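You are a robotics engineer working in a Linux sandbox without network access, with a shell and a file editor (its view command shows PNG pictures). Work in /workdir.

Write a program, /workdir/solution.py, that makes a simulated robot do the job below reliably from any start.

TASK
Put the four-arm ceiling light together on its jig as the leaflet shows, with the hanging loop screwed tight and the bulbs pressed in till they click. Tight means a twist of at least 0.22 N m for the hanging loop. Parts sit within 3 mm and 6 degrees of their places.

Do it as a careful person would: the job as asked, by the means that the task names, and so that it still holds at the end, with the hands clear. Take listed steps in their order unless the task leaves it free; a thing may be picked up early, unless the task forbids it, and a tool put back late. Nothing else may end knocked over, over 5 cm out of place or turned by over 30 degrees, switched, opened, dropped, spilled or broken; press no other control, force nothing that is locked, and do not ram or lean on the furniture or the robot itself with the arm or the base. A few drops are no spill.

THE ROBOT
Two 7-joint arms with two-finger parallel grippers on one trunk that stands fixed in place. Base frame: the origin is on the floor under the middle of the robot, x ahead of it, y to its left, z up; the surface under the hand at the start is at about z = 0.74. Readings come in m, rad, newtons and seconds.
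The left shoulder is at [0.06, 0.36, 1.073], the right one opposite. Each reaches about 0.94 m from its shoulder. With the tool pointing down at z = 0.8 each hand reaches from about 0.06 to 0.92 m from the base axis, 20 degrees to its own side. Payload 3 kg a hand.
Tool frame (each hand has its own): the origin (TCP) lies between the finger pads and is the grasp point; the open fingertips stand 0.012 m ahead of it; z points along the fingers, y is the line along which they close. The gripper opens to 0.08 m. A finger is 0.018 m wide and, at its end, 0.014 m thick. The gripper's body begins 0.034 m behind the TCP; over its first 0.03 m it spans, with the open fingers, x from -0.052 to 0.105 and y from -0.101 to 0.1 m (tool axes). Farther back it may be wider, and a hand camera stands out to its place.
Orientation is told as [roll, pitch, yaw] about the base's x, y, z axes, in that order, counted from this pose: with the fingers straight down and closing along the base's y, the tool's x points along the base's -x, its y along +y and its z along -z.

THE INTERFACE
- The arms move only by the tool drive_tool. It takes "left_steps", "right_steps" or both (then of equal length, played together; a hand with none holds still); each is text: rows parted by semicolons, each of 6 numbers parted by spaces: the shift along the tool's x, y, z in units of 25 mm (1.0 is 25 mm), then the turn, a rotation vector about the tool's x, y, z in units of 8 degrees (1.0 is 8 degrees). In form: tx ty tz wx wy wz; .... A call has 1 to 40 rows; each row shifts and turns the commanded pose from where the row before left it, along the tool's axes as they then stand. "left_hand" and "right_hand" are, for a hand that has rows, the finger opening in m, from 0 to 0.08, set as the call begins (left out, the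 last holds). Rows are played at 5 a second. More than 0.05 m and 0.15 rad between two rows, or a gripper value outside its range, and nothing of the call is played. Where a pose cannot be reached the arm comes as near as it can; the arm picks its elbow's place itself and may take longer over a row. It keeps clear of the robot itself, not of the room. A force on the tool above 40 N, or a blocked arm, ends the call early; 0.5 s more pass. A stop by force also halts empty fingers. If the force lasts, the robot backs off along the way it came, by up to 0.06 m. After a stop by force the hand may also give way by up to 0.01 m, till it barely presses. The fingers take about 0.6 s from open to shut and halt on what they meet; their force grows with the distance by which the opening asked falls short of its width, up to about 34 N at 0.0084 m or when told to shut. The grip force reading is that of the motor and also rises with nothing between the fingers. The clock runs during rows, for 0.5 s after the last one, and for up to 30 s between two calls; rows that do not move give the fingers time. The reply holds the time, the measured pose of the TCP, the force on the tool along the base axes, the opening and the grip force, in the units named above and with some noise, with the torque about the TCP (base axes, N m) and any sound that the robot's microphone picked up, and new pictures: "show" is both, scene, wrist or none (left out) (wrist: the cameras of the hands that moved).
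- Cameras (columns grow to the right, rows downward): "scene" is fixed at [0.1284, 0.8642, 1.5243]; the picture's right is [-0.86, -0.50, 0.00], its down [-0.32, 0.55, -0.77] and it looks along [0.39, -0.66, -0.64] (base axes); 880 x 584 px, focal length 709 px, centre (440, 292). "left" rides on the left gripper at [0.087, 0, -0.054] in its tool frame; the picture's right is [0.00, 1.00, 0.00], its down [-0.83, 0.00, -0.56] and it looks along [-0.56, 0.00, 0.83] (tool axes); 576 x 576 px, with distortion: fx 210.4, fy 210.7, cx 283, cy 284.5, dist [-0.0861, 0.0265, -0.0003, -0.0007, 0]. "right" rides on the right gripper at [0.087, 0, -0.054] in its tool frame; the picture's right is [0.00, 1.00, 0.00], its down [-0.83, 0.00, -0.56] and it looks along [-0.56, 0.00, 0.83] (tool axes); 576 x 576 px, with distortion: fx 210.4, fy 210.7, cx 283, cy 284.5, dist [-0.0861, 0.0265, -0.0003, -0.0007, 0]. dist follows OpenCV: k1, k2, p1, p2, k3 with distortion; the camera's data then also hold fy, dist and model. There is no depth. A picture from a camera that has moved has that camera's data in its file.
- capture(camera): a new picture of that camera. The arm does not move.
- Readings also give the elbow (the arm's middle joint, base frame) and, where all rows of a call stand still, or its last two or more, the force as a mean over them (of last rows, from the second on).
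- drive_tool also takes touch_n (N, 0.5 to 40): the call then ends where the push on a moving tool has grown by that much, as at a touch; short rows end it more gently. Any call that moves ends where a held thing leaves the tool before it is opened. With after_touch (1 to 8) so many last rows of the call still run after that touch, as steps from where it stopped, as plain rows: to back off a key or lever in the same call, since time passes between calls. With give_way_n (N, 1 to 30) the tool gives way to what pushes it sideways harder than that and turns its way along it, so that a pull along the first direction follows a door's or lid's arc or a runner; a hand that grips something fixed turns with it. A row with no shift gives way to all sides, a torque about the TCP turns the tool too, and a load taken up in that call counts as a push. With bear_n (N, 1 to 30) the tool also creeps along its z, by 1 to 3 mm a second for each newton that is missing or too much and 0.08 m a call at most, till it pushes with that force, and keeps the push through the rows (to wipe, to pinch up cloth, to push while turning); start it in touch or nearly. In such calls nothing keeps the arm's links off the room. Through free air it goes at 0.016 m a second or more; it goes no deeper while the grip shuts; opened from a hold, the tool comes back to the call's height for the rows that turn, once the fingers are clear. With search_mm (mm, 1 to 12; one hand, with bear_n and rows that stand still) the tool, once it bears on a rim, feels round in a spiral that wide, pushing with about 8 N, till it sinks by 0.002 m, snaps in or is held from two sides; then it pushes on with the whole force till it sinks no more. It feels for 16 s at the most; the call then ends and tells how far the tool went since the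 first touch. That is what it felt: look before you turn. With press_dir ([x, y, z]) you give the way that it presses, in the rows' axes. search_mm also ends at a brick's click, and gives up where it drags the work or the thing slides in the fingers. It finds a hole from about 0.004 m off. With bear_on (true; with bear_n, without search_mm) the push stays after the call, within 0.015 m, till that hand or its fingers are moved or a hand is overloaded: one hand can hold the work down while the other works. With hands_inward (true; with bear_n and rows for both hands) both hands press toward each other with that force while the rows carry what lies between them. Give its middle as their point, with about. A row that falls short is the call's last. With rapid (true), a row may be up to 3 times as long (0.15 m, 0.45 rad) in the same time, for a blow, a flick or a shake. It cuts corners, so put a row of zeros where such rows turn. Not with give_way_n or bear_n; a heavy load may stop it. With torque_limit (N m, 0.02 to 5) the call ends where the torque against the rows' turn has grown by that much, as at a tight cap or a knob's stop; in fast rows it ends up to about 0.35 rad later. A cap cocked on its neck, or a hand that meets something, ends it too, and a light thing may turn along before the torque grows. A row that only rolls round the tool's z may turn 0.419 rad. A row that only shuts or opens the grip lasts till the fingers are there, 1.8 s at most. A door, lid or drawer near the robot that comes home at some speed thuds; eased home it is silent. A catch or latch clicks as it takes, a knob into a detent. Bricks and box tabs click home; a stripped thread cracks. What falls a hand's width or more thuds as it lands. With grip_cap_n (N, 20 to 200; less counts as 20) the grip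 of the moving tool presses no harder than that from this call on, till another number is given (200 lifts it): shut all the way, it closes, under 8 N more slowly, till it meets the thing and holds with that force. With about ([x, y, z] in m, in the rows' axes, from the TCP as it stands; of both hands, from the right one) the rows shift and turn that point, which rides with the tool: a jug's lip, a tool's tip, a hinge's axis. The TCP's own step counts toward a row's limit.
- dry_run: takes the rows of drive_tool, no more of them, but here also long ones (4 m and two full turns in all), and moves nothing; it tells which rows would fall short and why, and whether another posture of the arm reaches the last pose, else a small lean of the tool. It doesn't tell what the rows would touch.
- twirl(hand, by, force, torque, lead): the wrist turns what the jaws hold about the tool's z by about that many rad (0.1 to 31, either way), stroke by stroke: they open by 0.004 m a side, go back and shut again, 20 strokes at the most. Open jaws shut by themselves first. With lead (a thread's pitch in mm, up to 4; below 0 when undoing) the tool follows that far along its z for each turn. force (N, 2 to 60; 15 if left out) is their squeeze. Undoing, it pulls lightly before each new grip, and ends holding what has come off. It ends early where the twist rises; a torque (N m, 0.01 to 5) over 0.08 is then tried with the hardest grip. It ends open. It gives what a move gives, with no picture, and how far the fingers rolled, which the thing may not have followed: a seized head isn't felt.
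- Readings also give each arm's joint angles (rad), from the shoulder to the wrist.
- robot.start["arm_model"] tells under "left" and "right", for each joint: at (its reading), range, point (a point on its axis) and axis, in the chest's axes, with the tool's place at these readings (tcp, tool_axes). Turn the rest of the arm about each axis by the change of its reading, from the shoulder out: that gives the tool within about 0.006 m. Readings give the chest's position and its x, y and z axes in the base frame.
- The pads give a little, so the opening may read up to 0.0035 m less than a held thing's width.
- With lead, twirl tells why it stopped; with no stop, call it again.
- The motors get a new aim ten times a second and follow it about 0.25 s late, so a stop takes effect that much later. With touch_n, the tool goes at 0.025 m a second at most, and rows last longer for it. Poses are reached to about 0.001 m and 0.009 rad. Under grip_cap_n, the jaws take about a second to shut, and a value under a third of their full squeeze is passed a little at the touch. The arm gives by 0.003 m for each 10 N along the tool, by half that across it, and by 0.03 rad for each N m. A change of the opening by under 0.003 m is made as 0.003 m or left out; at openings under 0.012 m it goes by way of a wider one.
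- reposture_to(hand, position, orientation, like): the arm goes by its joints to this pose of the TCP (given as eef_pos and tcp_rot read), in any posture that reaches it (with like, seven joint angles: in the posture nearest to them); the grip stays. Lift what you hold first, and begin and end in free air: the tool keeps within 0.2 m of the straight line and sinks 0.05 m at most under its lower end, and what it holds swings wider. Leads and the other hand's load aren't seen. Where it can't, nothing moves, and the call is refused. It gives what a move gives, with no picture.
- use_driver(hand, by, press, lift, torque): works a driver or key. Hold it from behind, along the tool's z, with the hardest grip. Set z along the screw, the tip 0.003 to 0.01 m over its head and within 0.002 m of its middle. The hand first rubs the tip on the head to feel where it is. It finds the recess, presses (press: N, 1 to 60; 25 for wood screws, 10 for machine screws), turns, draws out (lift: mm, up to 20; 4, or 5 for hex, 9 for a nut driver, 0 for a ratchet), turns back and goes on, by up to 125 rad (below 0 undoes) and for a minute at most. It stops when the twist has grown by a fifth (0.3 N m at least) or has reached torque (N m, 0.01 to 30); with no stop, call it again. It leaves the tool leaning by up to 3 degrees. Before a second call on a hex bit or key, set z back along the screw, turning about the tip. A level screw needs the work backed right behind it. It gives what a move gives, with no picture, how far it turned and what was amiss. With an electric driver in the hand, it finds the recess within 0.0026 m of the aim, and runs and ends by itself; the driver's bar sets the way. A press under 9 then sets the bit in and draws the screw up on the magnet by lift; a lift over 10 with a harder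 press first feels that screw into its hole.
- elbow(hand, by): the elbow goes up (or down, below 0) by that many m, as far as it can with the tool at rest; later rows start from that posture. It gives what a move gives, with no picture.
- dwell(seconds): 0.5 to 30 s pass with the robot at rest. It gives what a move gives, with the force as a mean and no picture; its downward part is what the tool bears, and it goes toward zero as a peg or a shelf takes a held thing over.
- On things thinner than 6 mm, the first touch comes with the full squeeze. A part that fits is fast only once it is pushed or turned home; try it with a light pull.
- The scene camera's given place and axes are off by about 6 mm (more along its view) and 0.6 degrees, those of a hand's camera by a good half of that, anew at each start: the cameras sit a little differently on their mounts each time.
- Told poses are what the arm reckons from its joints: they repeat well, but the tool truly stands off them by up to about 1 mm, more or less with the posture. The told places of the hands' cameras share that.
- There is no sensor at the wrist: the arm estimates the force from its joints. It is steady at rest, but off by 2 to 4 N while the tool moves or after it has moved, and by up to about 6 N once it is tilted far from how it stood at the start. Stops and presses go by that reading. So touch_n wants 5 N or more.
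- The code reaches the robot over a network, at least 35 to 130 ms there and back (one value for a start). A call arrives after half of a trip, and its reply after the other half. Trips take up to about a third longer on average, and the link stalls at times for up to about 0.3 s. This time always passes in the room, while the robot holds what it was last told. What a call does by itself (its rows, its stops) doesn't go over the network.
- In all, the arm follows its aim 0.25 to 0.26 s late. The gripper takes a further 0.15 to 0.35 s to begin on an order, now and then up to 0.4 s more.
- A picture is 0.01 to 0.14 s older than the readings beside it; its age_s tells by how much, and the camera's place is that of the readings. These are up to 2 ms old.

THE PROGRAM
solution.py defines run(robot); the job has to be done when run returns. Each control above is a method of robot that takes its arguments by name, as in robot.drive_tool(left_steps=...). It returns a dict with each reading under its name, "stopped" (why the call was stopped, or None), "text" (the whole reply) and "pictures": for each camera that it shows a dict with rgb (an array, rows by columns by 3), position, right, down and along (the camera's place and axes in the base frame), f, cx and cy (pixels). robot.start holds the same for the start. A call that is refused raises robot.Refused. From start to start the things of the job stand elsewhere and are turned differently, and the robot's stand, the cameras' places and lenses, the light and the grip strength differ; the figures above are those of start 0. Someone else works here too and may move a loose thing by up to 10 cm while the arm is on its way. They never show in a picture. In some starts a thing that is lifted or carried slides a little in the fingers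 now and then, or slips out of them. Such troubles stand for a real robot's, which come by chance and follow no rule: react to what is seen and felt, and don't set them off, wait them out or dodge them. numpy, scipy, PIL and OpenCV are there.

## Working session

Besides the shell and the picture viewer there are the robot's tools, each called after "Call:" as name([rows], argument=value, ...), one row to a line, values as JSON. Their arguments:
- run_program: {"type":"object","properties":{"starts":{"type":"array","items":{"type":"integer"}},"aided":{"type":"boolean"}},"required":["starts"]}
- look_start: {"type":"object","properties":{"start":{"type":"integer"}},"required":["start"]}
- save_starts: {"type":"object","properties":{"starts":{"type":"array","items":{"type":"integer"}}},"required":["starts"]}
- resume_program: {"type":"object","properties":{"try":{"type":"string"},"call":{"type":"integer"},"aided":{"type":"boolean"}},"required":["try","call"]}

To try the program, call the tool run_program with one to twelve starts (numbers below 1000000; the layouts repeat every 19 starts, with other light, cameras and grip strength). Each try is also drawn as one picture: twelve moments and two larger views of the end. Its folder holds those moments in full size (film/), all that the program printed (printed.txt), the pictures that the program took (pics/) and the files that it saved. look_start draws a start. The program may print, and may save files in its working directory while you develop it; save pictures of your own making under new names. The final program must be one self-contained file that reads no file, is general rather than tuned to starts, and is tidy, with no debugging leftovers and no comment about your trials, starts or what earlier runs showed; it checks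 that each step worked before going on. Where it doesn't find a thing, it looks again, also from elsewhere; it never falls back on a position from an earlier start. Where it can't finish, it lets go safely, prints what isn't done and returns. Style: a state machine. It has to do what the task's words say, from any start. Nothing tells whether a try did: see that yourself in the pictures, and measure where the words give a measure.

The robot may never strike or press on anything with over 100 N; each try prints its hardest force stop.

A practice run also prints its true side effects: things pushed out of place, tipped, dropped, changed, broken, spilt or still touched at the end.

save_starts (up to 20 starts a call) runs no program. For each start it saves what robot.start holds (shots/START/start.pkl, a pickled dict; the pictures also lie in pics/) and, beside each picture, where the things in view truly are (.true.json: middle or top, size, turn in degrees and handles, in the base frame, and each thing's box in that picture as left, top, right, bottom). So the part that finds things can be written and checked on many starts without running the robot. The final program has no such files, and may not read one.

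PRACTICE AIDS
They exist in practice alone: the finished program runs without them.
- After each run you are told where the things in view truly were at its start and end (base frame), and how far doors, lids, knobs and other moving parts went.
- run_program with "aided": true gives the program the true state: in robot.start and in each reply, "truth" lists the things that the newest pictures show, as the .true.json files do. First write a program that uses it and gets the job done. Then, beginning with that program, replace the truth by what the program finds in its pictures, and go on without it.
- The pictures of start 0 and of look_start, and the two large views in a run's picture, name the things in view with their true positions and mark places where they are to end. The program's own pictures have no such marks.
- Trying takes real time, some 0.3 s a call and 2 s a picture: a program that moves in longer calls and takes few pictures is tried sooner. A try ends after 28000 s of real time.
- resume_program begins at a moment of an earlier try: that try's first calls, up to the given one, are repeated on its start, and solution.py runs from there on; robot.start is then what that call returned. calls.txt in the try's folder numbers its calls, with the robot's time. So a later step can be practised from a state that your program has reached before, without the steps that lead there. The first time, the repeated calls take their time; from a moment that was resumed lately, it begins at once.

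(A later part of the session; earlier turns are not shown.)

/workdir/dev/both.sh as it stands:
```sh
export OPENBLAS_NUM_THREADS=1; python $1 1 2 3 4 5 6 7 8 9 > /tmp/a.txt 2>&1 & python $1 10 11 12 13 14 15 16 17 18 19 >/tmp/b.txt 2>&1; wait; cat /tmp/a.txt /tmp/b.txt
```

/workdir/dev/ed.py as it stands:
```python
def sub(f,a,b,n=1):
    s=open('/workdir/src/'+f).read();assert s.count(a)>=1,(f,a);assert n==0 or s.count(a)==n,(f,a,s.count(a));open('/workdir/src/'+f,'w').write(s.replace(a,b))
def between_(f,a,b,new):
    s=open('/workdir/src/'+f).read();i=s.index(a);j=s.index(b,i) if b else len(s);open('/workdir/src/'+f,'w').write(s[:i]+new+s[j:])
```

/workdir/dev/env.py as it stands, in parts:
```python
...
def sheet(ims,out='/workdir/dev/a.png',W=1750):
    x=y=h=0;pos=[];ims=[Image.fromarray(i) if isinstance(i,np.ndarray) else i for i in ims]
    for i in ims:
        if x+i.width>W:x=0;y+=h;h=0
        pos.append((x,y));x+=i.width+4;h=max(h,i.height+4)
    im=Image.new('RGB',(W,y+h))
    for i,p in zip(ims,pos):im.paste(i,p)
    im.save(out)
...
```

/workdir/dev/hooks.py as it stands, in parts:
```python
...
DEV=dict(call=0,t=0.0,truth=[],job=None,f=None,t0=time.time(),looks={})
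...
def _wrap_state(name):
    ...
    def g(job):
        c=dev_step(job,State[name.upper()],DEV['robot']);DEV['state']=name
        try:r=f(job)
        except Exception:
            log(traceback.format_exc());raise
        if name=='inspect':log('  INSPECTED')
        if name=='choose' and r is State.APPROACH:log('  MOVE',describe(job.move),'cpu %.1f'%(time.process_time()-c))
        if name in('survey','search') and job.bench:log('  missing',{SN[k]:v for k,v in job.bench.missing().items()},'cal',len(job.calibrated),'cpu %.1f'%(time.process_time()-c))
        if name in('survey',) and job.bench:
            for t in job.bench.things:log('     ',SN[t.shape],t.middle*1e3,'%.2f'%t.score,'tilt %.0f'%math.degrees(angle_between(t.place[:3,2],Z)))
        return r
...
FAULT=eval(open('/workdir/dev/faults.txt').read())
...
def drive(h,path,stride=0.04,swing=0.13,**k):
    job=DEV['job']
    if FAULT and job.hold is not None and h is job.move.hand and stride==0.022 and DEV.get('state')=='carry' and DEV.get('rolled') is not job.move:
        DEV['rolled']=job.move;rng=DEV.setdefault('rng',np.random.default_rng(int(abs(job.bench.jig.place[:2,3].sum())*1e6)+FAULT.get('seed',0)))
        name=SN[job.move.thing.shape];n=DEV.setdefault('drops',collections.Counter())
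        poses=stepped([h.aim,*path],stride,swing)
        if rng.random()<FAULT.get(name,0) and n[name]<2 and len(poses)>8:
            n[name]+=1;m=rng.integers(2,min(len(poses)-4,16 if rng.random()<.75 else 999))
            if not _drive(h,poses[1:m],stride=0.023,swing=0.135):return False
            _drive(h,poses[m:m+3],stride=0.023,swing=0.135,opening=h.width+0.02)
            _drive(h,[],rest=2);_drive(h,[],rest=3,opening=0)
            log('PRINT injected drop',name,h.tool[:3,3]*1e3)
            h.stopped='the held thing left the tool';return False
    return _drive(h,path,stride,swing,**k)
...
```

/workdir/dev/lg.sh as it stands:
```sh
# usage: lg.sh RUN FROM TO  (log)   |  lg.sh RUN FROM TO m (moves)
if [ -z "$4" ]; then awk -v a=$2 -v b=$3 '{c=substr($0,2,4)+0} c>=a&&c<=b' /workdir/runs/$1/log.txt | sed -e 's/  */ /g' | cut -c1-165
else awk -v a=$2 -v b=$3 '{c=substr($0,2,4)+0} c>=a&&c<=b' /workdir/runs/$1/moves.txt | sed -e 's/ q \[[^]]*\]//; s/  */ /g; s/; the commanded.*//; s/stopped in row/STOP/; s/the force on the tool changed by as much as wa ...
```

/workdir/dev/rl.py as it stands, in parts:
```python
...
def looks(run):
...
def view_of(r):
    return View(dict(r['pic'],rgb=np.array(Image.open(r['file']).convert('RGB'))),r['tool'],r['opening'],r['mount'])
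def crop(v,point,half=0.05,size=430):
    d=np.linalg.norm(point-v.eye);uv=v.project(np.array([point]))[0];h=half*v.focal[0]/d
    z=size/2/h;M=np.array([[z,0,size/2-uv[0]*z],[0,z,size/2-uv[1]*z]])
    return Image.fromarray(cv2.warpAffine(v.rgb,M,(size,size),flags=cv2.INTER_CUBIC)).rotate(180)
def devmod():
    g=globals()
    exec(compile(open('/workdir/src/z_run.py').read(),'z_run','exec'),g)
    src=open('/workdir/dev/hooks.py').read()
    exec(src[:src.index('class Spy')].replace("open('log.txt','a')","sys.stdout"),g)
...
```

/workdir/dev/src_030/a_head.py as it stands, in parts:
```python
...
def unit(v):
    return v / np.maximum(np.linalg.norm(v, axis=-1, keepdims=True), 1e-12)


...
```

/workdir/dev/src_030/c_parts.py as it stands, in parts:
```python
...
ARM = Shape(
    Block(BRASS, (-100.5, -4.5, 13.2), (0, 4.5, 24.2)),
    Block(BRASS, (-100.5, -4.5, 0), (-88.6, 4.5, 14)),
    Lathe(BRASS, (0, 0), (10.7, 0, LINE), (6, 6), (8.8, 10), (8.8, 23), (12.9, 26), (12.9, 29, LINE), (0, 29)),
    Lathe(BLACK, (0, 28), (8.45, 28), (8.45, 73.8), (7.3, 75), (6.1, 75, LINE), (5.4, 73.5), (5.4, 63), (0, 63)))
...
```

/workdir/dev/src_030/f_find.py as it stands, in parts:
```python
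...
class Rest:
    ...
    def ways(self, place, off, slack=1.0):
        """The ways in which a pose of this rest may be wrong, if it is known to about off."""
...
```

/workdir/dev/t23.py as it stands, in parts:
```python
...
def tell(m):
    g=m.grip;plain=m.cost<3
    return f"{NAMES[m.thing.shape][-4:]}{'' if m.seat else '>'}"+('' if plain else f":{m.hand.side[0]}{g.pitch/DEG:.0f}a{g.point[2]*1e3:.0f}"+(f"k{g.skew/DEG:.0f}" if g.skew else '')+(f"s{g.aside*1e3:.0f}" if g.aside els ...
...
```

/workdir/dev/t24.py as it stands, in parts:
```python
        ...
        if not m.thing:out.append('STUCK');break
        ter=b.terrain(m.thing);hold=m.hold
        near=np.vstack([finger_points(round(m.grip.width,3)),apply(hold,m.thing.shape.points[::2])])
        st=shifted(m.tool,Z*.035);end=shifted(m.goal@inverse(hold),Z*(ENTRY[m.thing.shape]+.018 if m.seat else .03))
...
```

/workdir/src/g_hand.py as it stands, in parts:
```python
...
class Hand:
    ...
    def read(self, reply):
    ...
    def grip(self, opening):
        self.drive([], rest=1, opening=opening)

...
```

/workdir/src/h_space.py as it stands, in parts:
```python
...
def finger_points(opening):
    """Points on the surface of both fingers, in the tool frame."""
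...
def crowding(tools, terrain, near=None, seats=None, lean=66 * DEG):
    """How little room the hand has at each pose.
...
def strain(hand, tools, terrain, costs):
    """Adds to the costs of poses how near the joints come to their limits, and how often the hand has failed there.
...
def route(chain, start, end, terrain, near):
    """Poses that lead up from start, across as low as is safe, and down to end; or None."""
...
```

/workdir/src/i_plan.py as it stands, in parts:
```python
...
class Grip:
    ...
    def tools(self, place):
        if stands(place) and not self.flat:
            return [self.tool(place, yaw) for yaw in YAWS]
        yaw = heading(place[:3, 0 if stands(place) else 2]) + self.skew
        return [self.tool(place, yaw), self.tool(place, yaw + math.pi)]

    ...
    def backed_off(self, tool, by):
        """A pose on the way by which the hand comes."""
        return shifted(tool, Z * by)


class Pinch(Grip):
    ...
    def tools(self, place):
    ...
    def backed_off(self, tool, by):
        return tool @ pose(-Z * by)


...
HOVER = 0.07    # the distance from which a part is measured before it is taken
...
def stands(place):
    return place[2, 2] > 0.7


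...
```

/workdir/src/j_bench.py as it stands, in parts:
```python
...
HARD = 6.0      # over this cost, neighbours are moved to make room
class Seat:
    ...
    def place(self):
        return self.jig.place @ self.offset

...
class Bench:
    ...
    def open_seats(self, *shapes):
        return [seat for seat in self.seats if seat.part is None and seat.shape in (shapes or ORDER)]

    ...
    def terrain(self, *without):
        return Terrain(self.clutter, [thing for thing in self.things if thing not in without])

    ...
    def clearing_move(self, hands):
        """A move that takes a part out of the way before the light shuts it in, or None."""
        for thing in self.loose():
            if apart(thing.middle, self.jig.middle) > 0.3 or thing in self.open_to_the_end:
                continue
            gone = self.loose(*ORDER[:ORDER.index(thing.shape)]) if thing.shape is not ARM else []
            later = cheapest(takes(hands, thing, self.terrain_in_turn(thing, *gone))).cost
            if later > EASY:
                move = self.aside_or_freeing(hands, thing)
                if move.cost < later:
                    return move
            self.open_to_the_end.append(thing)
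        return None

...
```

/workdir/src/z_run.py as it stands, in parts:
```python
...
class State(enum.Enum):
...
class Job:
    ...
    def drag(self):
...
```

```bash
cd /workdir; cat > /tmp/e.py <<'E'
exec(open('/workdir/dev/ed.py').read())
sub('j_bench.py','if move.cost < later:','if move.cost < later + 2 * (later > HARD):')
s=open('/workdir/dev/hooks.py').read()
s=s.replace("        try:r=f(job)\n","        if name=='choose' and (DEV['t']>FAULT.get('until',1e9) or FAULT.get('arms') and job.bench.seats[0].part or FAULT.get('arms') and len(job.bench.open_seats(ARM))<4):return State.DONE\n        try:r=f(job)\n")
s=s.replace("if FAULT and job.hold","if job.hold")
open('/workdir/dev/hooks.py','w').write(s)
E
python /tmp/e.py; echo "dict(arms=1)" > dev/faults.txt; sh dev/dev.sh; time sh dev/both.sh dev/t24.py | cut -c1-250
```

```text
2660 lines
Traceback (most recent call last):
  File "/workdir/dev/t24.py", line 16, in <module>
    q=lowered(m.hand.chain,p,ter,near);tr+=time.process_time()-t1
  File "/workdir/src/h_space.py", line 212, in lowered
    costs = strain(hand, tools, terrain, costs).reshape(-1, len(drops))
            ~~~~~~^^^^^^^^^^^^^^^^^^^^^^^^^^^^^
  File "/workdir/src/h_space.py", line 165, in strain
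    angles, leeway = hand.chain.solve(tools[going])
                     ^^^^^^^^^^
AttributeError: 'Chain' object has no attribute 'chain'
Traceback (most recent call last):
  File "/workdir/dev/t24.py", line 16, in <module>
    q=lowered(m.hand.chain,p,ter,near);tr+=time.process_time()-t1
  File "/workdir/src/h_space.py", line 212, in lowered
    costs = strain(hand, tools, terrain, costs).reshape(-1, len(drops))
            ~~~~~~^^^^^^^^^^^^^^^^^^^^^^^^^^^^^
  File "/workdir/src/h_space.py", line 165, in strain
    angles, leeway = hand.chain.solve(tools[going])
                     ^^^^^^^^^^
AttributeError: 'Chain' object has no attribute 'chain'
real	0m6.176s
user	0m9.022s
sys	0m0.379s
```

```bash
cd /workdir; sed -i 's/lowered(m.hand.chain,/lowered(m.hand,/' dev/t24.py; sed -i 's/    g=m.grip;plain=m.cost<3/    g=m.grip;plain=m.cost<3\n    if isinstance(g,Drag):return f"{NAMES[m.thing.shape][-4:]}DRAG:{m.cost:.1f}"/' dev/t23.py; python - <<'E'
s=open('/workdir/dev/t24.py').read()
s=s.replace("        ter=b.terrain(m.thing);hold=m.hold\n","""        if route(m.hand.chain,m.hand.parking,m.grip.backed_off(m.tool,HOVER),b.terrain(),finger_points(m.grip.opening)) is None:out.append('NOAPPROACH')
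        if isinstance(m.grip,Drag):out.append(tell(m));m.thing.place=m.goal;continue
        ter=b.terrain(m.thing);hold=m.hold
""")
open('/workdir/dev/t24.py','w').write(s)
E
time sh dev/both.sh dev/t24.py | cut -c1-250
```

```text
1 cpu 40 14 h 124->68 exp 0.00 0.01 bulb>:r45a28k-25:4.2
2 cpu 60 12 h 121->55 exp 0.00 0.00 dish>:l0a0s26t10:5.2 bulb>:r0a3:3.2 bulb>:r35a28k25:3.2 bulbDRAG:8.3 bulb>:r20a28k-25:3.1
3 cpu 33 11 h 124->65 exp 0.00 0.00 TIGHT16/inf bulb:r35a29:3.0
4 cpu 35 11 h 127->64 exp 0.00 0.00 loopDRAG:6.5 loop>:l-12a32k-35t1:3.2
5 cpu 36 12 h 132->77 exp 0.00 0.06 bulb>:r0a28k-25:3.7
6 cpu 29 9 h 125->63 exp 0.00 0.00 loopDRAG:8.0
7 cpu 40 14 h 126->67 exp 0.00 0.02 dish>:r12a0s26t10:4.8 TIGHT10/1.1 bulb>:r35a28k25:3.4
8 cpu 44 13 h 108->57 exp 0.00 0.02 dish>:r12a0s-26t10:4.1 bulb>:r20a28k-25:3.6
9 cpu 33 12 h 129->72 exp 0.50 0.01 bulb>:l0a28k-25:3.3
10 cpu 26 9 h 127->72 exp 0.00 0.03 bulb>:r0a29k90:4.6 dish>:r45a17:4.5
11 cpu 34 11 h 130->70 exp 0.03 0.03 dish>:r20a17g3:4.1 loop>:r20a-2:5.2 TIGHT0/0.1 bulb>:r20a29k90:4.2
12 cpu 30 11 h 130->69 exp 0.00 0.00 dish>:l0a17:3.6 bulb:r45a29:3.0
13 cpu 38 11 h 118->63 exp 0.00 0.00 TIGHT16/1.1 dish:r35a17:11.7 bulb>:r20a29k90:3.7
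14 cpu 48 14 h 130->69 exp 0.00 0.00 loop>:l0a32t1g3:6.0 tube>:r-20a47:3.4 bulbDRAG:5.9
15 cpu 34 8 h 124->67 exp 0.07 0.01 dish>:l0a0s26t10:5.2 bulbDRAG:6.1 bulb>:r-20a29:3.3
16 cpu 25 9 h 125->73 exp 0.00 0.03 bulb>:l35a29:3.1 bulb>:r20a3:3.9
17 cpu 34 11 h 119->69 exp 0.00 0.08 dish:r45a17:3.3 tube:r45a34:3.8
18 cpu 30 11 h 134->73 exp 0.00 0.08 dish:r45a17:3.3 bulb>:r20a28k25:3.0 bulb>:r20a28k-25:3.2
19 cpu 82 14 h 121->53 exp 0.10 0.04 bulb>:r0a28k25:3.0 bulb>:r0a29k90:3.8 bulb>:r20a29k100:6.1
real	6m29.093s
user	12m15.706s
sys	0m1.747s
```

Call:
run_program(starts=[49,25,23,33,68,44], aided=true)

```text
start 49: the program ran to its end; ended at 421 s after 109 calls; force stops 0; side effects: none; picture: runs/031_start49/film.png
truly, at the start (base frame, m): light arm middle [0.738, 0.386, 0.777], turned -128.0 degrees; glass dish middle [0.522, 0.085, 0.747], turned -65.0 degrees; candle tube middle [0.563, -0.34, 0.76], turned -67.0 degrees; light arm middle [0.471, 0.187, 0.777], turned -15.0 degrees; glass dish middle [0.631, -0.202, 0.747], turned 159.0 degrees; candle tube middle [0.734, -0.19, 0.76], turned -66.0 degrees; light arm middle [0.638, 0.41, 0.777], turned -85.0 degrees; glass dish middle [0.538, -0.06, 0.747], turned -12.0 degrees; candle tube middle [0.622, -0.334, 0.76], turned 75.0 degrees; light arm middle [0.946, 0.213, 0.777], turned 178.0 degrees; glass dish middle [0.642, -0.103, 0.747], turned 170.0 degrees; candle tube middle [0.511, -0.364, 0.76], turned -78.0 degrees; brass column middle [0.657, 0.228, 0.783], turned 64.0 degrees; candle bulb middle [0.447, -0.139, 0.752], turned 175.0 degrees; candle bulb middle [0.555, -0.187, 0.752], turned 6.0 degrees; candle bulb middle [0.659, -0.483, 0.752], turned -133.0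 degrees
truly, at the end (base frame, m): light arm middle [0.738, 0.386, 0.777], turned -128.0 degrees; glass dish middle [0.522, 0.085, 0.747], turned -65.0 degrees; candle tube middle [0.563, -0.34, 0.76], turned -67.0 degrees; light arm middle [0.7, -0.07, 0.812], turned -45.0 degrees; glass dish middle [0.631, -0.202, 0.747], turned 159.0 degrees; candle tube middle [0.734, -0.19, 0.76], turned -66.0 degrees; light arm middle [0.638, 0.41, 0.777], turned -85.0 degrees; glass dish middle [0.38, 0.3, 0.747], turned 17.0 degrees; candle tube middle [0.622, -0.334, 0.76], turned 75.0 degrees; light arm middle [0.946, 0.213, 0.777], turned 178.0 degrees; glass dish middle [0.42, -0.281, 0.747], turned -100.0 degrees; candle tube middle [0.511, -0.364, 0.76], turned -78.0 degrees; brass column middle [0.657, 0.228, 0.783], turned 64.0 degrees; candle bulb middle [0.447, -0.139, 0.752], turned 175.0 degrees; candle bulb middle [0.555, -0.187, 0.752], turned 6.0 degrees; candle bulb middle [0.659, -0.483, 0.752], turned -133.0 degrees

start 25: the program ran to its end; ended at 431 s after 116 calls; force stops 0; side effects: none; picture: runs/031_start25/film.png
truly, at the start (base frame, m): light arm middle [0.534, 0.514, 0.777], turned -33.0 degrees; glass dish middle [0.587, -0.252, 0.747], turned -112.0 degrees; candle tube middle [0.562, -0.126, 0.76], turned -157.0 degrees; light arm middle [0.46, 0.17, 0.777], turned 79.0 degrees; glass dish middle [0.353, -0.093, 0.747], turned -128.0 degrees; candle tube middle [0.843, -0.136, 0.76], turned 46.0 degrees; light arm middle [0.662, 0.358, 0.777], turned 167.0 degrees; glass dish middle [0.686, -0.067, 0.747], turned 99.0 degrees; candle tube middle [0.706, -0.293, 0.76], turned 115.0 degrees; light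 arm middle [0.539, 0.622, 0.777], turned -27.0 degrees; glass dish middle [0.925, -0.224, 0.747], turned -165.0 degrees; candle tube middle [0.509, -0.194, 0.76], turned 125.0 degrees; brass column middle [0.748, 0.562, 0.783], turned -47.0 degrees; candle bulb middle [0.652, 0.085, 0.752], turned 24.0 degrees; candle bulb middle [0.616, -0.026, 0.752], turned 3.0 degrees; candle bulb middle [0.386, 0.106, 0.752], turned 105.0 degrees
truly, at the end (base frame, m): glass dish middle [0.587, -0.252, 0.747], turned -112.0 degrees; candle tube middle [0.562, -0.126, 0.76], turned -157.0 degrees; light arm middle [0.6, 0.23, 0.812], turned 135.0 degrees; glass dish middle [0.353, -0.093, 0.747], turned -128.0 degrees; candle tube middle [0.843, -0.136, 0.76], turned 46.0 degrees; light arm middle [0.662, 0.358, 0.777], turned 167.0 degrees; glass dish middle [0.686, -0.067, 0.747], turned 99.0 degrees; candle tube middle [0.706, -0.293, 0.76], turned 115.0 degrees; light arm middle [0.539, 0.622, 0.777], turned -27.0 degrees; glass dish middle [0.925, -0.224, 0.747], turned -165.0 degrees; candle tube middle [0.509, -0.194, 0.76], turned 125.0 degrees; brass column middle [0.748, 0.562, 0.783], turned -47.0 degrees; candle bulb middle [0.42, 0.021, 0.752], turned -16.0 degrees; candle bulb middle [0.616, -0.026, 0.752], turned 3.0 degrees; candle bulb middle [0.386, 0.106, 0.752], turned 105.0 degrees; candle bulb middle [0.772, -0.108, 0.752], turned 47.0 degrees

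start 23: the program ran to its end; ended at 344 s after 86 calls; force stops 0; side effects: none; picture: runs/031_start23/film.png
truly, at the start (base frame, m): light arm middle [0.45, 0.267, 0.777], turned 76.0 degrees; glass dish middle [0.65, 0.012, 0.747], turned 80.0 degrees; candle tube middle [0.548, -0.079, 0.76], turned 21.0 degrees; light arm middle [0.828, 0.45, 0.777], turned -157.0 degrees; glass dish middle [0.571, -0.189, 0.747], turned -97.0 degrees; candle tube middle [0.867, -0.208, 0.76], turned -95.0 degrees; light arm middle [0.597, 0.394, 0.777], turned -172.0 degrees; glass dish middle [0.482, 0.086, 0.747], turned 58.0 degrees; candle tube middle [0.718, -0.025, 0.76], turned 168.0 degrees; light arm middle [0.589, 0.514, 0.777], turned 105.0 degrees; glass dish middle [0.675, -0.092, 0.747], turned 74.0 degrees; candle tube middle [0.817, -0.378, 0.76], turned 77.0 degrees; brass column middle [0.402, 0.486, 0.783], turned 96.0 degrees; candle bulb middle [0.485, -0.08, 0.752], turned 158.0 degrees; candle bulb middle [0.478, -0.213, 0.752], turned -81.0 degrees; candle bulb middle [0.427, -0.138, 0.752], turned 67.0 degrees
truly, at the end (base frame, m): light arm middle [0.6, 0.18, 0.812], turned 135.0 degrees; glass dish middle [0.38, -0.299, 0.747], turned -39.0 degrees; candle tube middle [0.548, -0.079, 0.76], turned 21.0 degrees; light arm middle [0.828, 0.45, 0.777], turned -157.0 degrees; glass dish middle [0.571, -0.189, 0.747], turned -97.0 degrees; candle tube middle [0.867, -0.208, 0.76], turned -95.0 degrees; light arm middle [0.597, 0.394, 0.777], turned -172.0 degrees; glass dish middle [0.482, 0.086, 0.747], turned 58.0 degrees; candle tube middle [0.718, -0.025, 0.76], turned 168.0 degrees; light arm middle [0.589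, 0.514, 0.777], turned 105.0 degrees; glass dish middle [0.675, -0.092, 0.747], turned 74.0 degrees; candle tube middle [0.817, -0.378, 0.76], turned 77.0 degrees; brass column middle [0.402, 0.486, 0.783], turned 96.0 degrees; candle bulb middle [0.485, -0.08, 0.752], turned 158.0 degrees; candle bulb middle [0.478, -0.213, 0.752], turned -81.0 degrees; candle bulb middle [0.427, -0.138, 0.752], turned 67.0 degrees

start 33: the program ran to its end; ended at 504 s after 139 calls; force stops 0; side effects: none; picture: runs/031_start33/film.png
truly, at the start (base frame, m): light arm middle [0.713, 0.201, 0.777], turned -160.0 degrees; glass dish middle [0.518, -0.173, 0.747], turned -158.0 degrees; candle tube middle [0.525, -0.044, 0.76], turned 58.0 degrees; light arm middle [0.492, 0.097, 0.777], turned 31.0 degrees; glass dish middle [0.358, -0.226, 0.747], turned -93.0 degrees; candle tube middle [0.765, -0.016, 0.76], turned 176.0 degrees; light arm middle [0.669, 0.279, 0.777], turned 165.0 degrees; glass dish middle [0.857, -0.29, 0.747], turned -179.0 degrees; candle tube middle [0.734, -0.498, 0.76], turned 77.0 degrees; light arm middle [0.461, 0.32, 0.777], turned -120.0 degrees; glass dish middle [0.707, -0.212, 0.747], turned -73.0 degrees; candle tube middle [0.593, 0.042, 0.76], turned 74.0 degrees; brass column middle [0.609, 0.366, 0.783], turned -86.0 degrees; candle bulb middle [0.736, -0.133, 0.752], turned 49.0 degrees; candle bulb middle [0.723, -0.418, 0.752], turned -113.0 degrees; candle bulb middle [0.521, -0.317, 0.752], turned -167.0 degrees
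truly, at the end (base frame, m): light arm middle [0.713, 0.201, 0.777], turned -160.0 degrees; glass dish middle [0.518, -0.173, 0.747], turned -158.0 degrees; candle tube middle [0.525, -0.044, 0.76], turned 58.0 degrees; light arm middle [0.7, -0.02, 0.812], turned -45.0 degrees; glass dish middle [0.358, -0.226, 0.747], turned -93.0 degrees; candle tube middle [0.46, -0.239, 0.76], turned -34.0 degrees; glass dish middle [0.857, -0.29, 0.747], turned -179.0 degrees; candle tube middle [0.734, -0.498, 0.76], turned 77.0 degrees; light arm middle [0.461, 0.32, 0.777], turned -120.0 degrees; glass dish middle [0.707, -0.212, 0.747], turned -73.0 degrees; candle tube middle [0.399, -0.139, 0.76], turned -89.0 degrees; candle bulb middle [0.383, 0.161, 0.752], turned -105.0 degrees; candle bulb middle [0.723, -0.418, 0.752], turned -113.0 degrees; candle bulb middle [0.521, -0.317, 0.752], turned -167.0 degrees; candle bulb middle [0.62, -0.159, 0.752], turned -16.0 degrees; hanging loop middle [0.419, -0.063, 0.748], turned -62.0 degrees

start 68: the program ran to its end; ended at 359 s after 100 calls; force stops 0; side effects: none; picture: runs/031_start68/film.png
truly, at the start (base frame, m): light arm middle [0.738, 0.386, 0.777], turned -128.0 degrees; glass dish middle [0.523, 0.085, 0.747], turned -65.0 degrees; candle tube middle [0.562, -0.34, 0.76], turned -67.0 degrees; light arm middle [0.471, 0.186, 0.777], turned -15.0 degrees; glass dish middle [0.631, -0.203, 0.747], turned 158.0 degrees; candle tube middle [0.734, -0.19, 0.76], turned -66.0 degrees; light arm middle [0.638, 0.41, 0.777], turned -85.0 degrees; glass dish middle [0.538, -0.061, 0.747], turned -12.0 degrees; candle tube middle [0.622, -0.335, 0.76], turned 75.0 degrees; light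 arm middle [0.946, 0.213, 0.777], turned 177.0 degrees; glass dish middle [0.642, -0.103, 0.747], turned 170.0 degrees; candle tube middle [0.511, -0.364, 0.76], turned -78.0 degrees; brass column middle [0.657, 0.227, 0.783], turned 64.0 degrees; candle bulb middle [0.447, -0.139, 0.752], turned 175.0 degrees; candle bulb middle [0.555, -0.188, 0.752], turned 6.0 degrees; candle bulb middle [0.659, -0.483, 0.752], turned -133.0 degrees
truly, at the end (base frame, m): light arm middle [0.738, 0.386, 0.777], turned -128.0 degrees; glass dish middle [0.523, 0.085, 0.747], turned -65.0 degrees; candle tube middle [0.562, -0.34, 0.76], turned -67.0 degrees; light arm middle [0.7, -0.07, 0.812], turned -45.0 degrees; glass dish middle [0.631, -0.203, 0.747], turned 158.0 degrees; candle tube middle [0.734, -0.19, 0.76], turned -66.0 degrees; light arm middle [0.638, 0.41, 0.777], turned -85.0 degrees; glass dish middle [0.381, 0.301, 0.747], turned 17.0 degrees; candle tube middle [0.622, -0.335, 0.76], turned 75.0 degrees; light arm middle [0.946, 0.213, 0.777], turned 177.0 degrees; glass dish middle [0.421, -0.28, 0.747], turned -130.0 degrees; candle tube middle [0.511, -0.364, 0.76], turned -78.0 degrees; brass column middle [0.657, 0.227, 0.783], turned 64.0 degrees; candle bulb middle [0.447, -0.139, 0.752], turned 175.0 degrees; candle bulb middle [0.555, -0.188, 0.752], turned 6.0 degrees; candle bulb middle [0.659, -0.483, 0.752], turned -133.0 degrees

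start 44: the program ran to its end; ended at 338 s after 86 calls; force stops 0; side effects: none; picture: runs/031_start44/film.png
truly, at the start (base frame, m): light arm middle [0.534, 0.514, 0.777], turned -33.0 degrees; glass dish middle [0.587, -0.252, 0.747], turned -112.0 degrees; candle tube middle [0.562, -0.126, 0.76], turned -157.0 degrees; light arm middle [0.46, 0.17, 0.777], turned 79.0 degrees; glass dish middle [0.353, -0.093, 0.747], turned -128.0 degrees; candle tube middle [0.843, -0.136, 0.76], turned 46.0 degrees; light arm middle [0.662, 0.358, 0.777], turned 167.0 degrees; glass dish middle [0.686, -0.067, 0.747], turned 99.0 degrees; candle tube middle [0.706, -0.293, 0.76], turned 115.0 degrees; light arm middle [0.539, 0.622, 0.777], turned -27.0 degrees; glass dish middle [0.925, -0.224, 0.747], turned -165.0 degrees; candle tube middle [0.509, -0.194, 0.76], turned 125.0 degrees; brass column middle [0.748, 0.562, 0.783], turned -47.0 degrees; candle bulb middle [0.652, 0.085, 0.752], turned 24.0 degrees; candle bulb middle [0.616, -0.026, 0.752], turned 3.0 degrees; candle bulb middle [0.386, 0.106, 0.752], turned 105.0 degrees
truly, at the end (base frame, m): light arm middle [0.534, 0.514, 0.777], turned -33.0 degrees; glass dish middle [0.587, -0.252, 0.747], turned -112.0 degrees; candle tube middle [0.562, -0.126, 0.76], turned -157.0 degrees; light arm middle [0.46, 0.17, 0.777], turned 79.0 degrees; glass dish middle [0.353, -0.093, 0.747], turned -128.0 degrees; candle tube middle [0.843, -0.136, 0.76], turned 46.0 degrees; light arm middle [0.701, 0.13, 0.812], turned -45.0 degrees; glass dish middle [0.686, -0.067, 0.747], turned 99.0 degrees; candle tube middle [0.706, -0.293, 0.76], turned 115.0 degrees; light arm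 middle [0.539, 0.622, 0.777], turned -27.0 degrees; glass dish middle [0.925, -0.224, 0.747], turned -165.0 degrees; candle tube middle [0.509, -0.194, 0.76], turned 125.0 degrees; brass column middle [0.748, 0.562, 0.783], turned -47.0 degrees; candle bulb middle [0.5, -0.021, 0.752], turned -106.0 degrees; candle bulb middle [0.616, -0.026, 0.752], turned 3.0 degrees; candle bulb middle [0.386, 0.106, 0.752], turned 105.0 degrees
```

```bash
cd /workdir; for r in runs/031*; do echo $r; grep -E "MOVE|grip w|NOTE|PRINT|!|ROUTE|support (LOOP|BULB)|SEARCH|SURVEY" $r/log.txt | sed 's/  */ /g' | awk '/MOVE/{p=($0~/LOOP|BULB/)} p' | cut -c1-150 | grep -v "support BULB.*None"; done
```

```text
runs/031_start23
[ 41 168] MOVE left LOOP [616.5 216.6 747.3] cost 6.7 DRAG z [-0.34, 0.0, -0.94] by [30. 52.] cpu 8.9
[ 47 230] support LOOP [617. 216.6 747.7] 0.63 
[ 51 239] SEARCH
[ 57 258] NOTE found LOOP [639.9 260.5 747.2] 0.66 
runs/031_start25
[ 41 166] MOVE left LOOP [611.4 265.6 747.3] cost 7.9 DRAG z [0.34, 0.0, -0.94] by [42.4 42.4] cpu 5.6
[ 47 229] support LOOP [611.6 265.6 747.3] 0.64 
[ 51 237] SEARCH
[ 58 260] NOTE found LOOP [610.7 273.7 747.9] 0.58 
[ 58 260] MOVE left BULB [652.2 84.2 751.4] cost 2.6 along 29 aside 0 skew 0 pitch 20 open 39 yaw -50 -> ASIDE [420. 49.1 753.7] cpu 0.7
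[ 61 274] support BULB [652. 84.4 751.6] 0.67 ERR [-0.7 0.3 -0.3] tilt 93.5/94
[ 64 280] grip w 22.6
[ 72 299] support BULB [420. 20.2 752.4] 0.63 ERR [-0.1 0.4 0.5] tilt 93.8/94
[ 72 299] MOVE left LOOP [610.7 273.7 747.9] cost 7.6 DRAG z [-0.34, 0.0, -0.94] by [26. 15.] cpu 5.8
[ 75 316] support LOOP [611. 273.1 747.4] 0.61 
[ 79 324] SEARCH
[ 85 343] NOTE found LOOP [610.4 278.7 747.7] 0.57 
[ 85 343] MOVE left LOOP [610.4 278.7 747.7] cost 4.7 along 32 aside 0 skew -35 pitch 0 open 46 yaw 72 -> ASIDE [ 471.6 -279.8 752.7] cpu 0.8
[ 87 352] support LOOP [609.9 278.4 747.9] 0.67 
[ 90 359] grip w 29.6
[ 100 389] support LOOP [ 461.6 -300.8 747.1] 0.63 
runs/031_start33
[ 42 168] MOVE left LOOP [681.8 128.2 747.1] cost 6.3 along 32 aside 0 skew 0 pitch 0 open 39 yaw -78 -> ASIDE [440.2 -48.4 752.7] cpu 6.3
[ 48 229] support LOOP [682.4 127.4 747.2] 0.49 
[ 51 236] grip w 31.7
[ 60 258] support LOOP [420.6 -61.4 747. ] 0.64 
[ 60 258] MOVE left BULB [ 657.2 -118.7 751.7] cost 2.5 along 29 aside 0 skew 0 pitch 0 open 39 yaw -17 -> ASIDE [ 620. -130.9 753.7] cpu 1.5
[ 63 271] support BULB [ 658.1 -118.6 751.9] 0.6 ERR [-78.9 14.7 0. ] tilt 95.2/94
[ 63 271] support BULB [ 738.2 -133.9 752.2] 0.58 ERR [ 1.2 -0.4 0.3] tilt 94.3/94
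[ 66 278] grip w 22.9
[ 74 292] support BULB [ 620.1 -159.6 752.6] 0.57 ERR [-115.9 -25.5 0.6] tilt 93.5/94
[ 74 292] MOVE right BULB [ 738.2 -133.9 752.2] cost 3.0 along 29 aside 0 skew 0 pitch 0 open 39 yaw -25 -> ASIDE [409.1 160. 753.7] cpu 1.1
[ 81 334] support BULB [ 737. -133.3 752.4] 0.64 ERR [-0. 0.2 0.4] tilt 94.0/94
[ 84 340] grip w 22.9
[ 93 364] support BULB [383.1 159.9 752.2] 0.61 ERR [ 1.2 -1.1 0.3] tilt 93.9/94
runs/031_start44
[ 41 168] MOVE left LOOP [611.7 265.1 747.4] cost 8.0 DRAG z [0.0, 0.0, -1.0] by [15.5 58. ] cpu 7.7
[ 47 228] support LOOP [611.5 264.8 747.2] 0.64 
[ 51 237] SEARCH
[ 57 256] NOTE found LOOP [597.7 308.4 748. ] 0.64 
[ 57 256] MOVE left BULB [652. 83.5 752. ] cost 2.5 along 29 aside 0 skew 0 pitch 0 open 39 yaw -50 -> ASIDE [529.1 -20. 753.7] cpu 1.4
[ 59 268] support BULB [651.5 84.2 752.4] 0.66 ERR [-1.3 0. 0.5] tilt 93.5/94
[ 62 275] grip w 22.8
[ 70 292] support BULB [499.2 -21.1 752.5] 0.61 ERR [ 0.3 -0.1 0.6] tilt 93.8/94
runs/031_start49
[ 75 309] MOVE right LOOP [677.3 41.3 752.2] cost 5.0 along -2 aside 0 skew 0 pitch 20 open 35 yaw -237 -> ASIDE [411.6 120.2 752.7] cpu 2.1
[ 82 357] support LOOP [675.7 41. 750.9] 0.58 
[ 85 364] grip w 19.9
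[ 94 384] support LOOP [400.6 98.9 746.9] 0.59 
runs/031_start68
[ 71 273] MOVE right LOOP [676.6 40.4 751.5] cost 4.7 along -2 aside 0 skew 0 pitch 20 open 35 yaw -238 -> ASIDE [411.6 120.2 752.7] cpu 1.2
[ 74 290] support LOOP [675.6 39.2 749.7] 0.58 
[ 77 297] grip w 0.0
[ 79 300] SEARCH
[ 85 321] NOTE found LOOP [674.9 91. 746.9] 0.52 
```

```bash
cd /workdir; sh dev/lg.sh 031_start25 47 52 m; sh dev/lg.sh 031_start25 76 79 m;  echo; sh dev/lg.sh 031_start44 48 51 m; echo; sh dev/lg.sh 031_start23 48 51 m; echo;  sh dev/lg.sh 031_start68 74 79 m;  sh dev/lg.sh 031_start49 82 86 m; cat > dev/v1.py <<'E'
exec(open('/workdir/dev/rl.py').read())
ims=[]
for run,cs,p in (('031_start25',[47,53,75,81],(.611,.268,.75)),('031_start68',[74,81,83],(.676,.06,.75)),('031_start49',[82],(.676,.06,.75))):
  L=looks(run)
  for c in cs:
    c=min(k for k in L if k>=c)
    v=view_of(L[c]);ims.append(crop(v,np.array(p),0.06,400))
sheet(ims,W=1620)
E
python dev/v1.py
```

```text
[ 47 228.6] l 2 {'show': 'wrist'} -> [618.5 245.3 846. ] [ 0.1 19.9 75.1] F [0.7 0.3 3.1] T [0.29, 0.19, 0.11] w 0.0 
[ 48 230.2] l 5 {} -> [618.4 244.5 788.5] [ 0.1 19.9 75.1] F [0.4 0.4 3. ] T [0.24, 0.0, 0.08] w 0.0 
[ 49 231.8] l 11 {'touch_n': 5} -> [618.2 244.4 777. ] [ 0.1 19.9 75.1] F [-0.3 1.5 3.6] T [0.13, 0.12, 0.12] w 0.0 ["STOP 5 (left hand): touch
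[ 50 235.6] l 16 {'touch_n': 20} -> [660.6 288.1 775.1] [ 0.1 19.9 75.1] F [-0.3 -0.7 2.6] T [0.18, -0.08, 0.0] w 0.0 
[ 51 237.1] l 5 {} -> [660.2 288.5 824.5] [ 0.1 19.9 75.2] F [0.2 0.4 2.2] T [0.16, -0.09, -0.07] w 0.0 
[ 52 246.0] l 40 {'left_hand': 0.08} -> [650.3 277.5 897.9] [ 0.3 -0.9 -153.1] F [ 0. -0.9 1.4] T [0.16, 0.0, 0.06] w 80.0 
[ 76 318.1] l 5 {} -> [615.3 252.5 789. ] [ 0.1 -20. -120.1] F [0.5 0.6 2.9] T [0.24, 0.01, 0.16] w 0.0 
[ 77 319.9] l 11 {'touch_n': 5} -> [615.9 252.8 776.7] [ 0.2 -20. -120. ] F [0.6 0.1 2.6] T [0.26, 0.05, -0.07] w 0.0 ["STOP 6 (left hand): touch
[ 78 322.2] l 9 {'touch_n': 20} -> [641.1 267.8 774.6] [ 0.1 -20. -120. ] F [-0.7 -0.6 2.6] T [0.11, -0.1, 0.01] w 0.0 
[ 79 323.8] l 5 {} -> [640.7 268.1 824.5] [ 0.2 -20. -120. ] F [-1.3 -1.5 1.7] T [0.3, -0.24, -0.06] w 0.0 

[ 48 229.7] l 5 {} -> [619.3 248.2 786.4] [ -0.3 0. -60.2] F [-1.2 -1.9 0.3] T [0.25, 0.05, 0.06] w 0.0 
[ 49 231.4] l 11 {'touch_n': 5} -> [619.1 247.3 775.4] [ -0.3 0.1 -60.2] F [ 0.4 -3.3 2.4] T [0.34, 0.04, -0.23] w 0.0 ["STOP 6 (left hand): touch
[ 50 235.2] l 16 {'touch_n': 20} -> [634.2 305.4 773.3] [ -0.4 0. -60.2] F [-0.1 -1.4 1.7] T [0.15, -0.09, -0.15] w 0.0 
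[ 51 236.7] l 5 {} -> [634.2 305.5 822.7] [ -0.4 0.1 -60.2] F [-1.1 -1.1 0.3] T [0.16, 0.1, -0.09] w 0.0 

[ 48 232.1] l 5 {} -> [629.9 198. 788.7] [ -0.1 -19.9 -74.9] F [-0.9 0.5 0.9] T [-0.21, 0.12, 0.13] w 0.0 
[ 49 233.9] l 11 {'touch_n': 5} -> [630.3 197.8 776.3] [ -0.1 -19.9 -74.8] F [ 0.1 -1.4 1.4] T [0.0, 0.01, 0.07] w 0.0 ["STOP 6 (left hand): touch
[ 50 237.7] l 16 {'touch_n': 20} -> [659.7 251.2 774.6] [ -0.2 -19.9 -74.8] F [-0.5 -1.4 2.8] T [-0.29, -0.1, 0.05] w 0.0 
[ 51 239.3] l 5 {} -> [659.2 250.6 824.3] [ -0.1 -19.9 -74.8] F [ 0. -1.3 -1.2] T [0.01, 0.09, -0.1] w 0.0 

[ 74 290.3] r 2 {'show': 'wrist'} -> [662.4 62.7 826.8] [ 0.1 19.9 122.2] F [-1.1 -0.7 1.3] T [0.13, -0.07, 0.16] w 34.4 
[ 75 291.4] r 2 {} -> [661.4 60.2 814.2] [ 0.1 19.9 123.5] F [-0.8 0.5 0.4] T [-0.04, -0.03, 0.07] w 34.4 
[ 76 295.9] r 19 {'touch_n': 7} -> [662.5 60.7 759.3] [ -0.2 19.8 123.4] F [-0.7 1.4 2.5] T [-0.22, -0.04, 0.03] w 34.4 ["STOP 19 (right hand): touch
[ 77 297.3] r 1 {'right_hand': 0.0} -> [662.5 60.7 759.2] [ -0.2 19.8 123.4] F [-0.7 1.6 2.3] T [-0.16, -0.11, 0.1] w 0.0 
[ 78 298.5] r 1 {'right_hand': 0.0349} -> [662.5 60.7 759.2] [ -0.2 19.8 123.4] F [-0.7 1.6 2.1] T [-0.19, -0.12, 0.1] w 35.0 
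[ 79 300.3] r 6 {} -> [662.4 60.7 826.2] [ -0.2 19.8 123.4] F [-0.1 -0.3 0.3] T [-0.04, -0.12, 0.03] w 35.0 
[ 82 357.4] r 2 {'show': 'wrist'} -> [663.2 64.6 829.2] [ -0.1 19.7 122.8] F [ 1. -1.4 -0.7] T [0.16, 0.1, -0.09] w 34.4 
[ 83 358.5] r 2 {} -> [660.9 62. 813.7] [ 0.1 20.2 123.7] F [ 1.1 -1.5 0.2] T [0.04, 0.22, 0.14] w 34.4 
[ 84 362.9] r 19 {'touch_n': 7} -> [661.7 62.1 756.2] [ 0. 20.1 123.7] F [ 0.6 -2.7 1. ] T [0.15, 0.24, 0.13] w 34.4 
[ 85 364.1] r 1 {'right_hand': 0.0} -> [661.7 62.1 756.3] [ 0. 20.1 123.7] F [ 0.6 -2.7 1. ] T [0.14, 0.23, 0.12] w 19.9 
[ 86 365.6] r 4 {} -> [661.1 62.4 791.5] [ 0. 20.1 123.7] F [-0.3 -1.1 -0.3] T [-0.05, 0.03, 0.1] w 19.9 
```

View /workdir/dev/a.png

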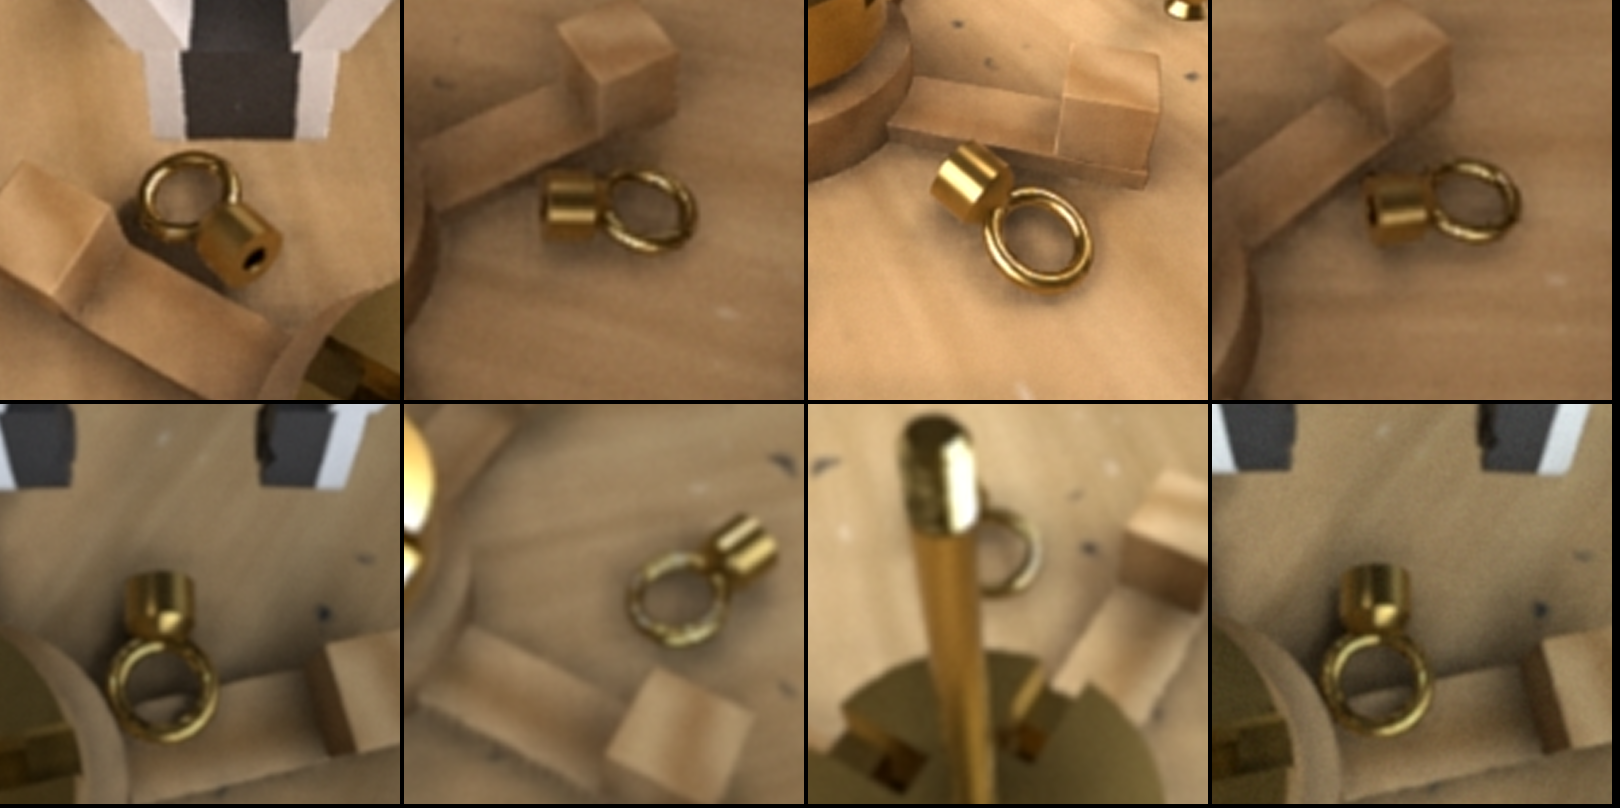

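```bash
cd /workdir; cat > /tmp/e.py <<'E'
exec(open('/workdir/dev/ed.py').read())
between_('i_plan.py','        costs = np.max([crowding(way','        if costs.min() < best.cost:','''        rolling = 0 if stands(thing.place) else 2 * abs(np.cross(unit(shift), thing.place[:3, 2])[2])
        costs = np.max([crowding(way, terrain, fingers) for way in ways], 0) + drag.cost + rolling + 5 * (1 + tools[:, 2, 2])
        costs = np.array([np.maximum(*[strain(hand, way, terrain, costs) for way in ways[::2]]) for hand in hands])
''')
E
python /tmp/e.py; grep -h "MOVE.*DISH" runs/027_start32/log.txt | cut -c1-150; echo "{}" > dev/faults.txt; sh dev/dev.sh
```

```text
[ 297    913]   MOVE left DISH [509.2 -30.8 747.1] cost 0.5 along 17 aside 0 skew 0 pitch 20 open 71 yaw -105 -> SEAT [618.5  -0.7 804. ] cpu 0.5
[ 312    948]   MOVE left DISH [ 475.1 -264.5  747.1] cost 0.4 along 17 aside 0 skew 0 pitch 0 open 71 yaw -195 -> SEAT [781.  162.1 804. ] cpu 0.6
[ 328    992]   MOVE right DISH [ 704.7 -203.2  747.1] cost 0.7 along 17 aside 0 skew 0 pitch 0 open 71 yaw 75 -> SEAT [618.3 162.  804. ] cpu 0.6
[ 363   1107]   MOVE right DISH [ 933.9 -245.7  747.1] cost 9.0 along 0 aside 0 skew 0 pitch 35 open 71 yaw -165 -> ASIDE [ 480. -220.  740.] cpu 1.8
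[ 379   1161]   MOVE right DISH [ 479.6 -220.   747.1] cost 0.6 along 17 aside 0 skew 0 pitch 20 open 71 yaw 45 -> SEAT [781.1  -0.6 804. ] cpu 0.5
2661 lines
```

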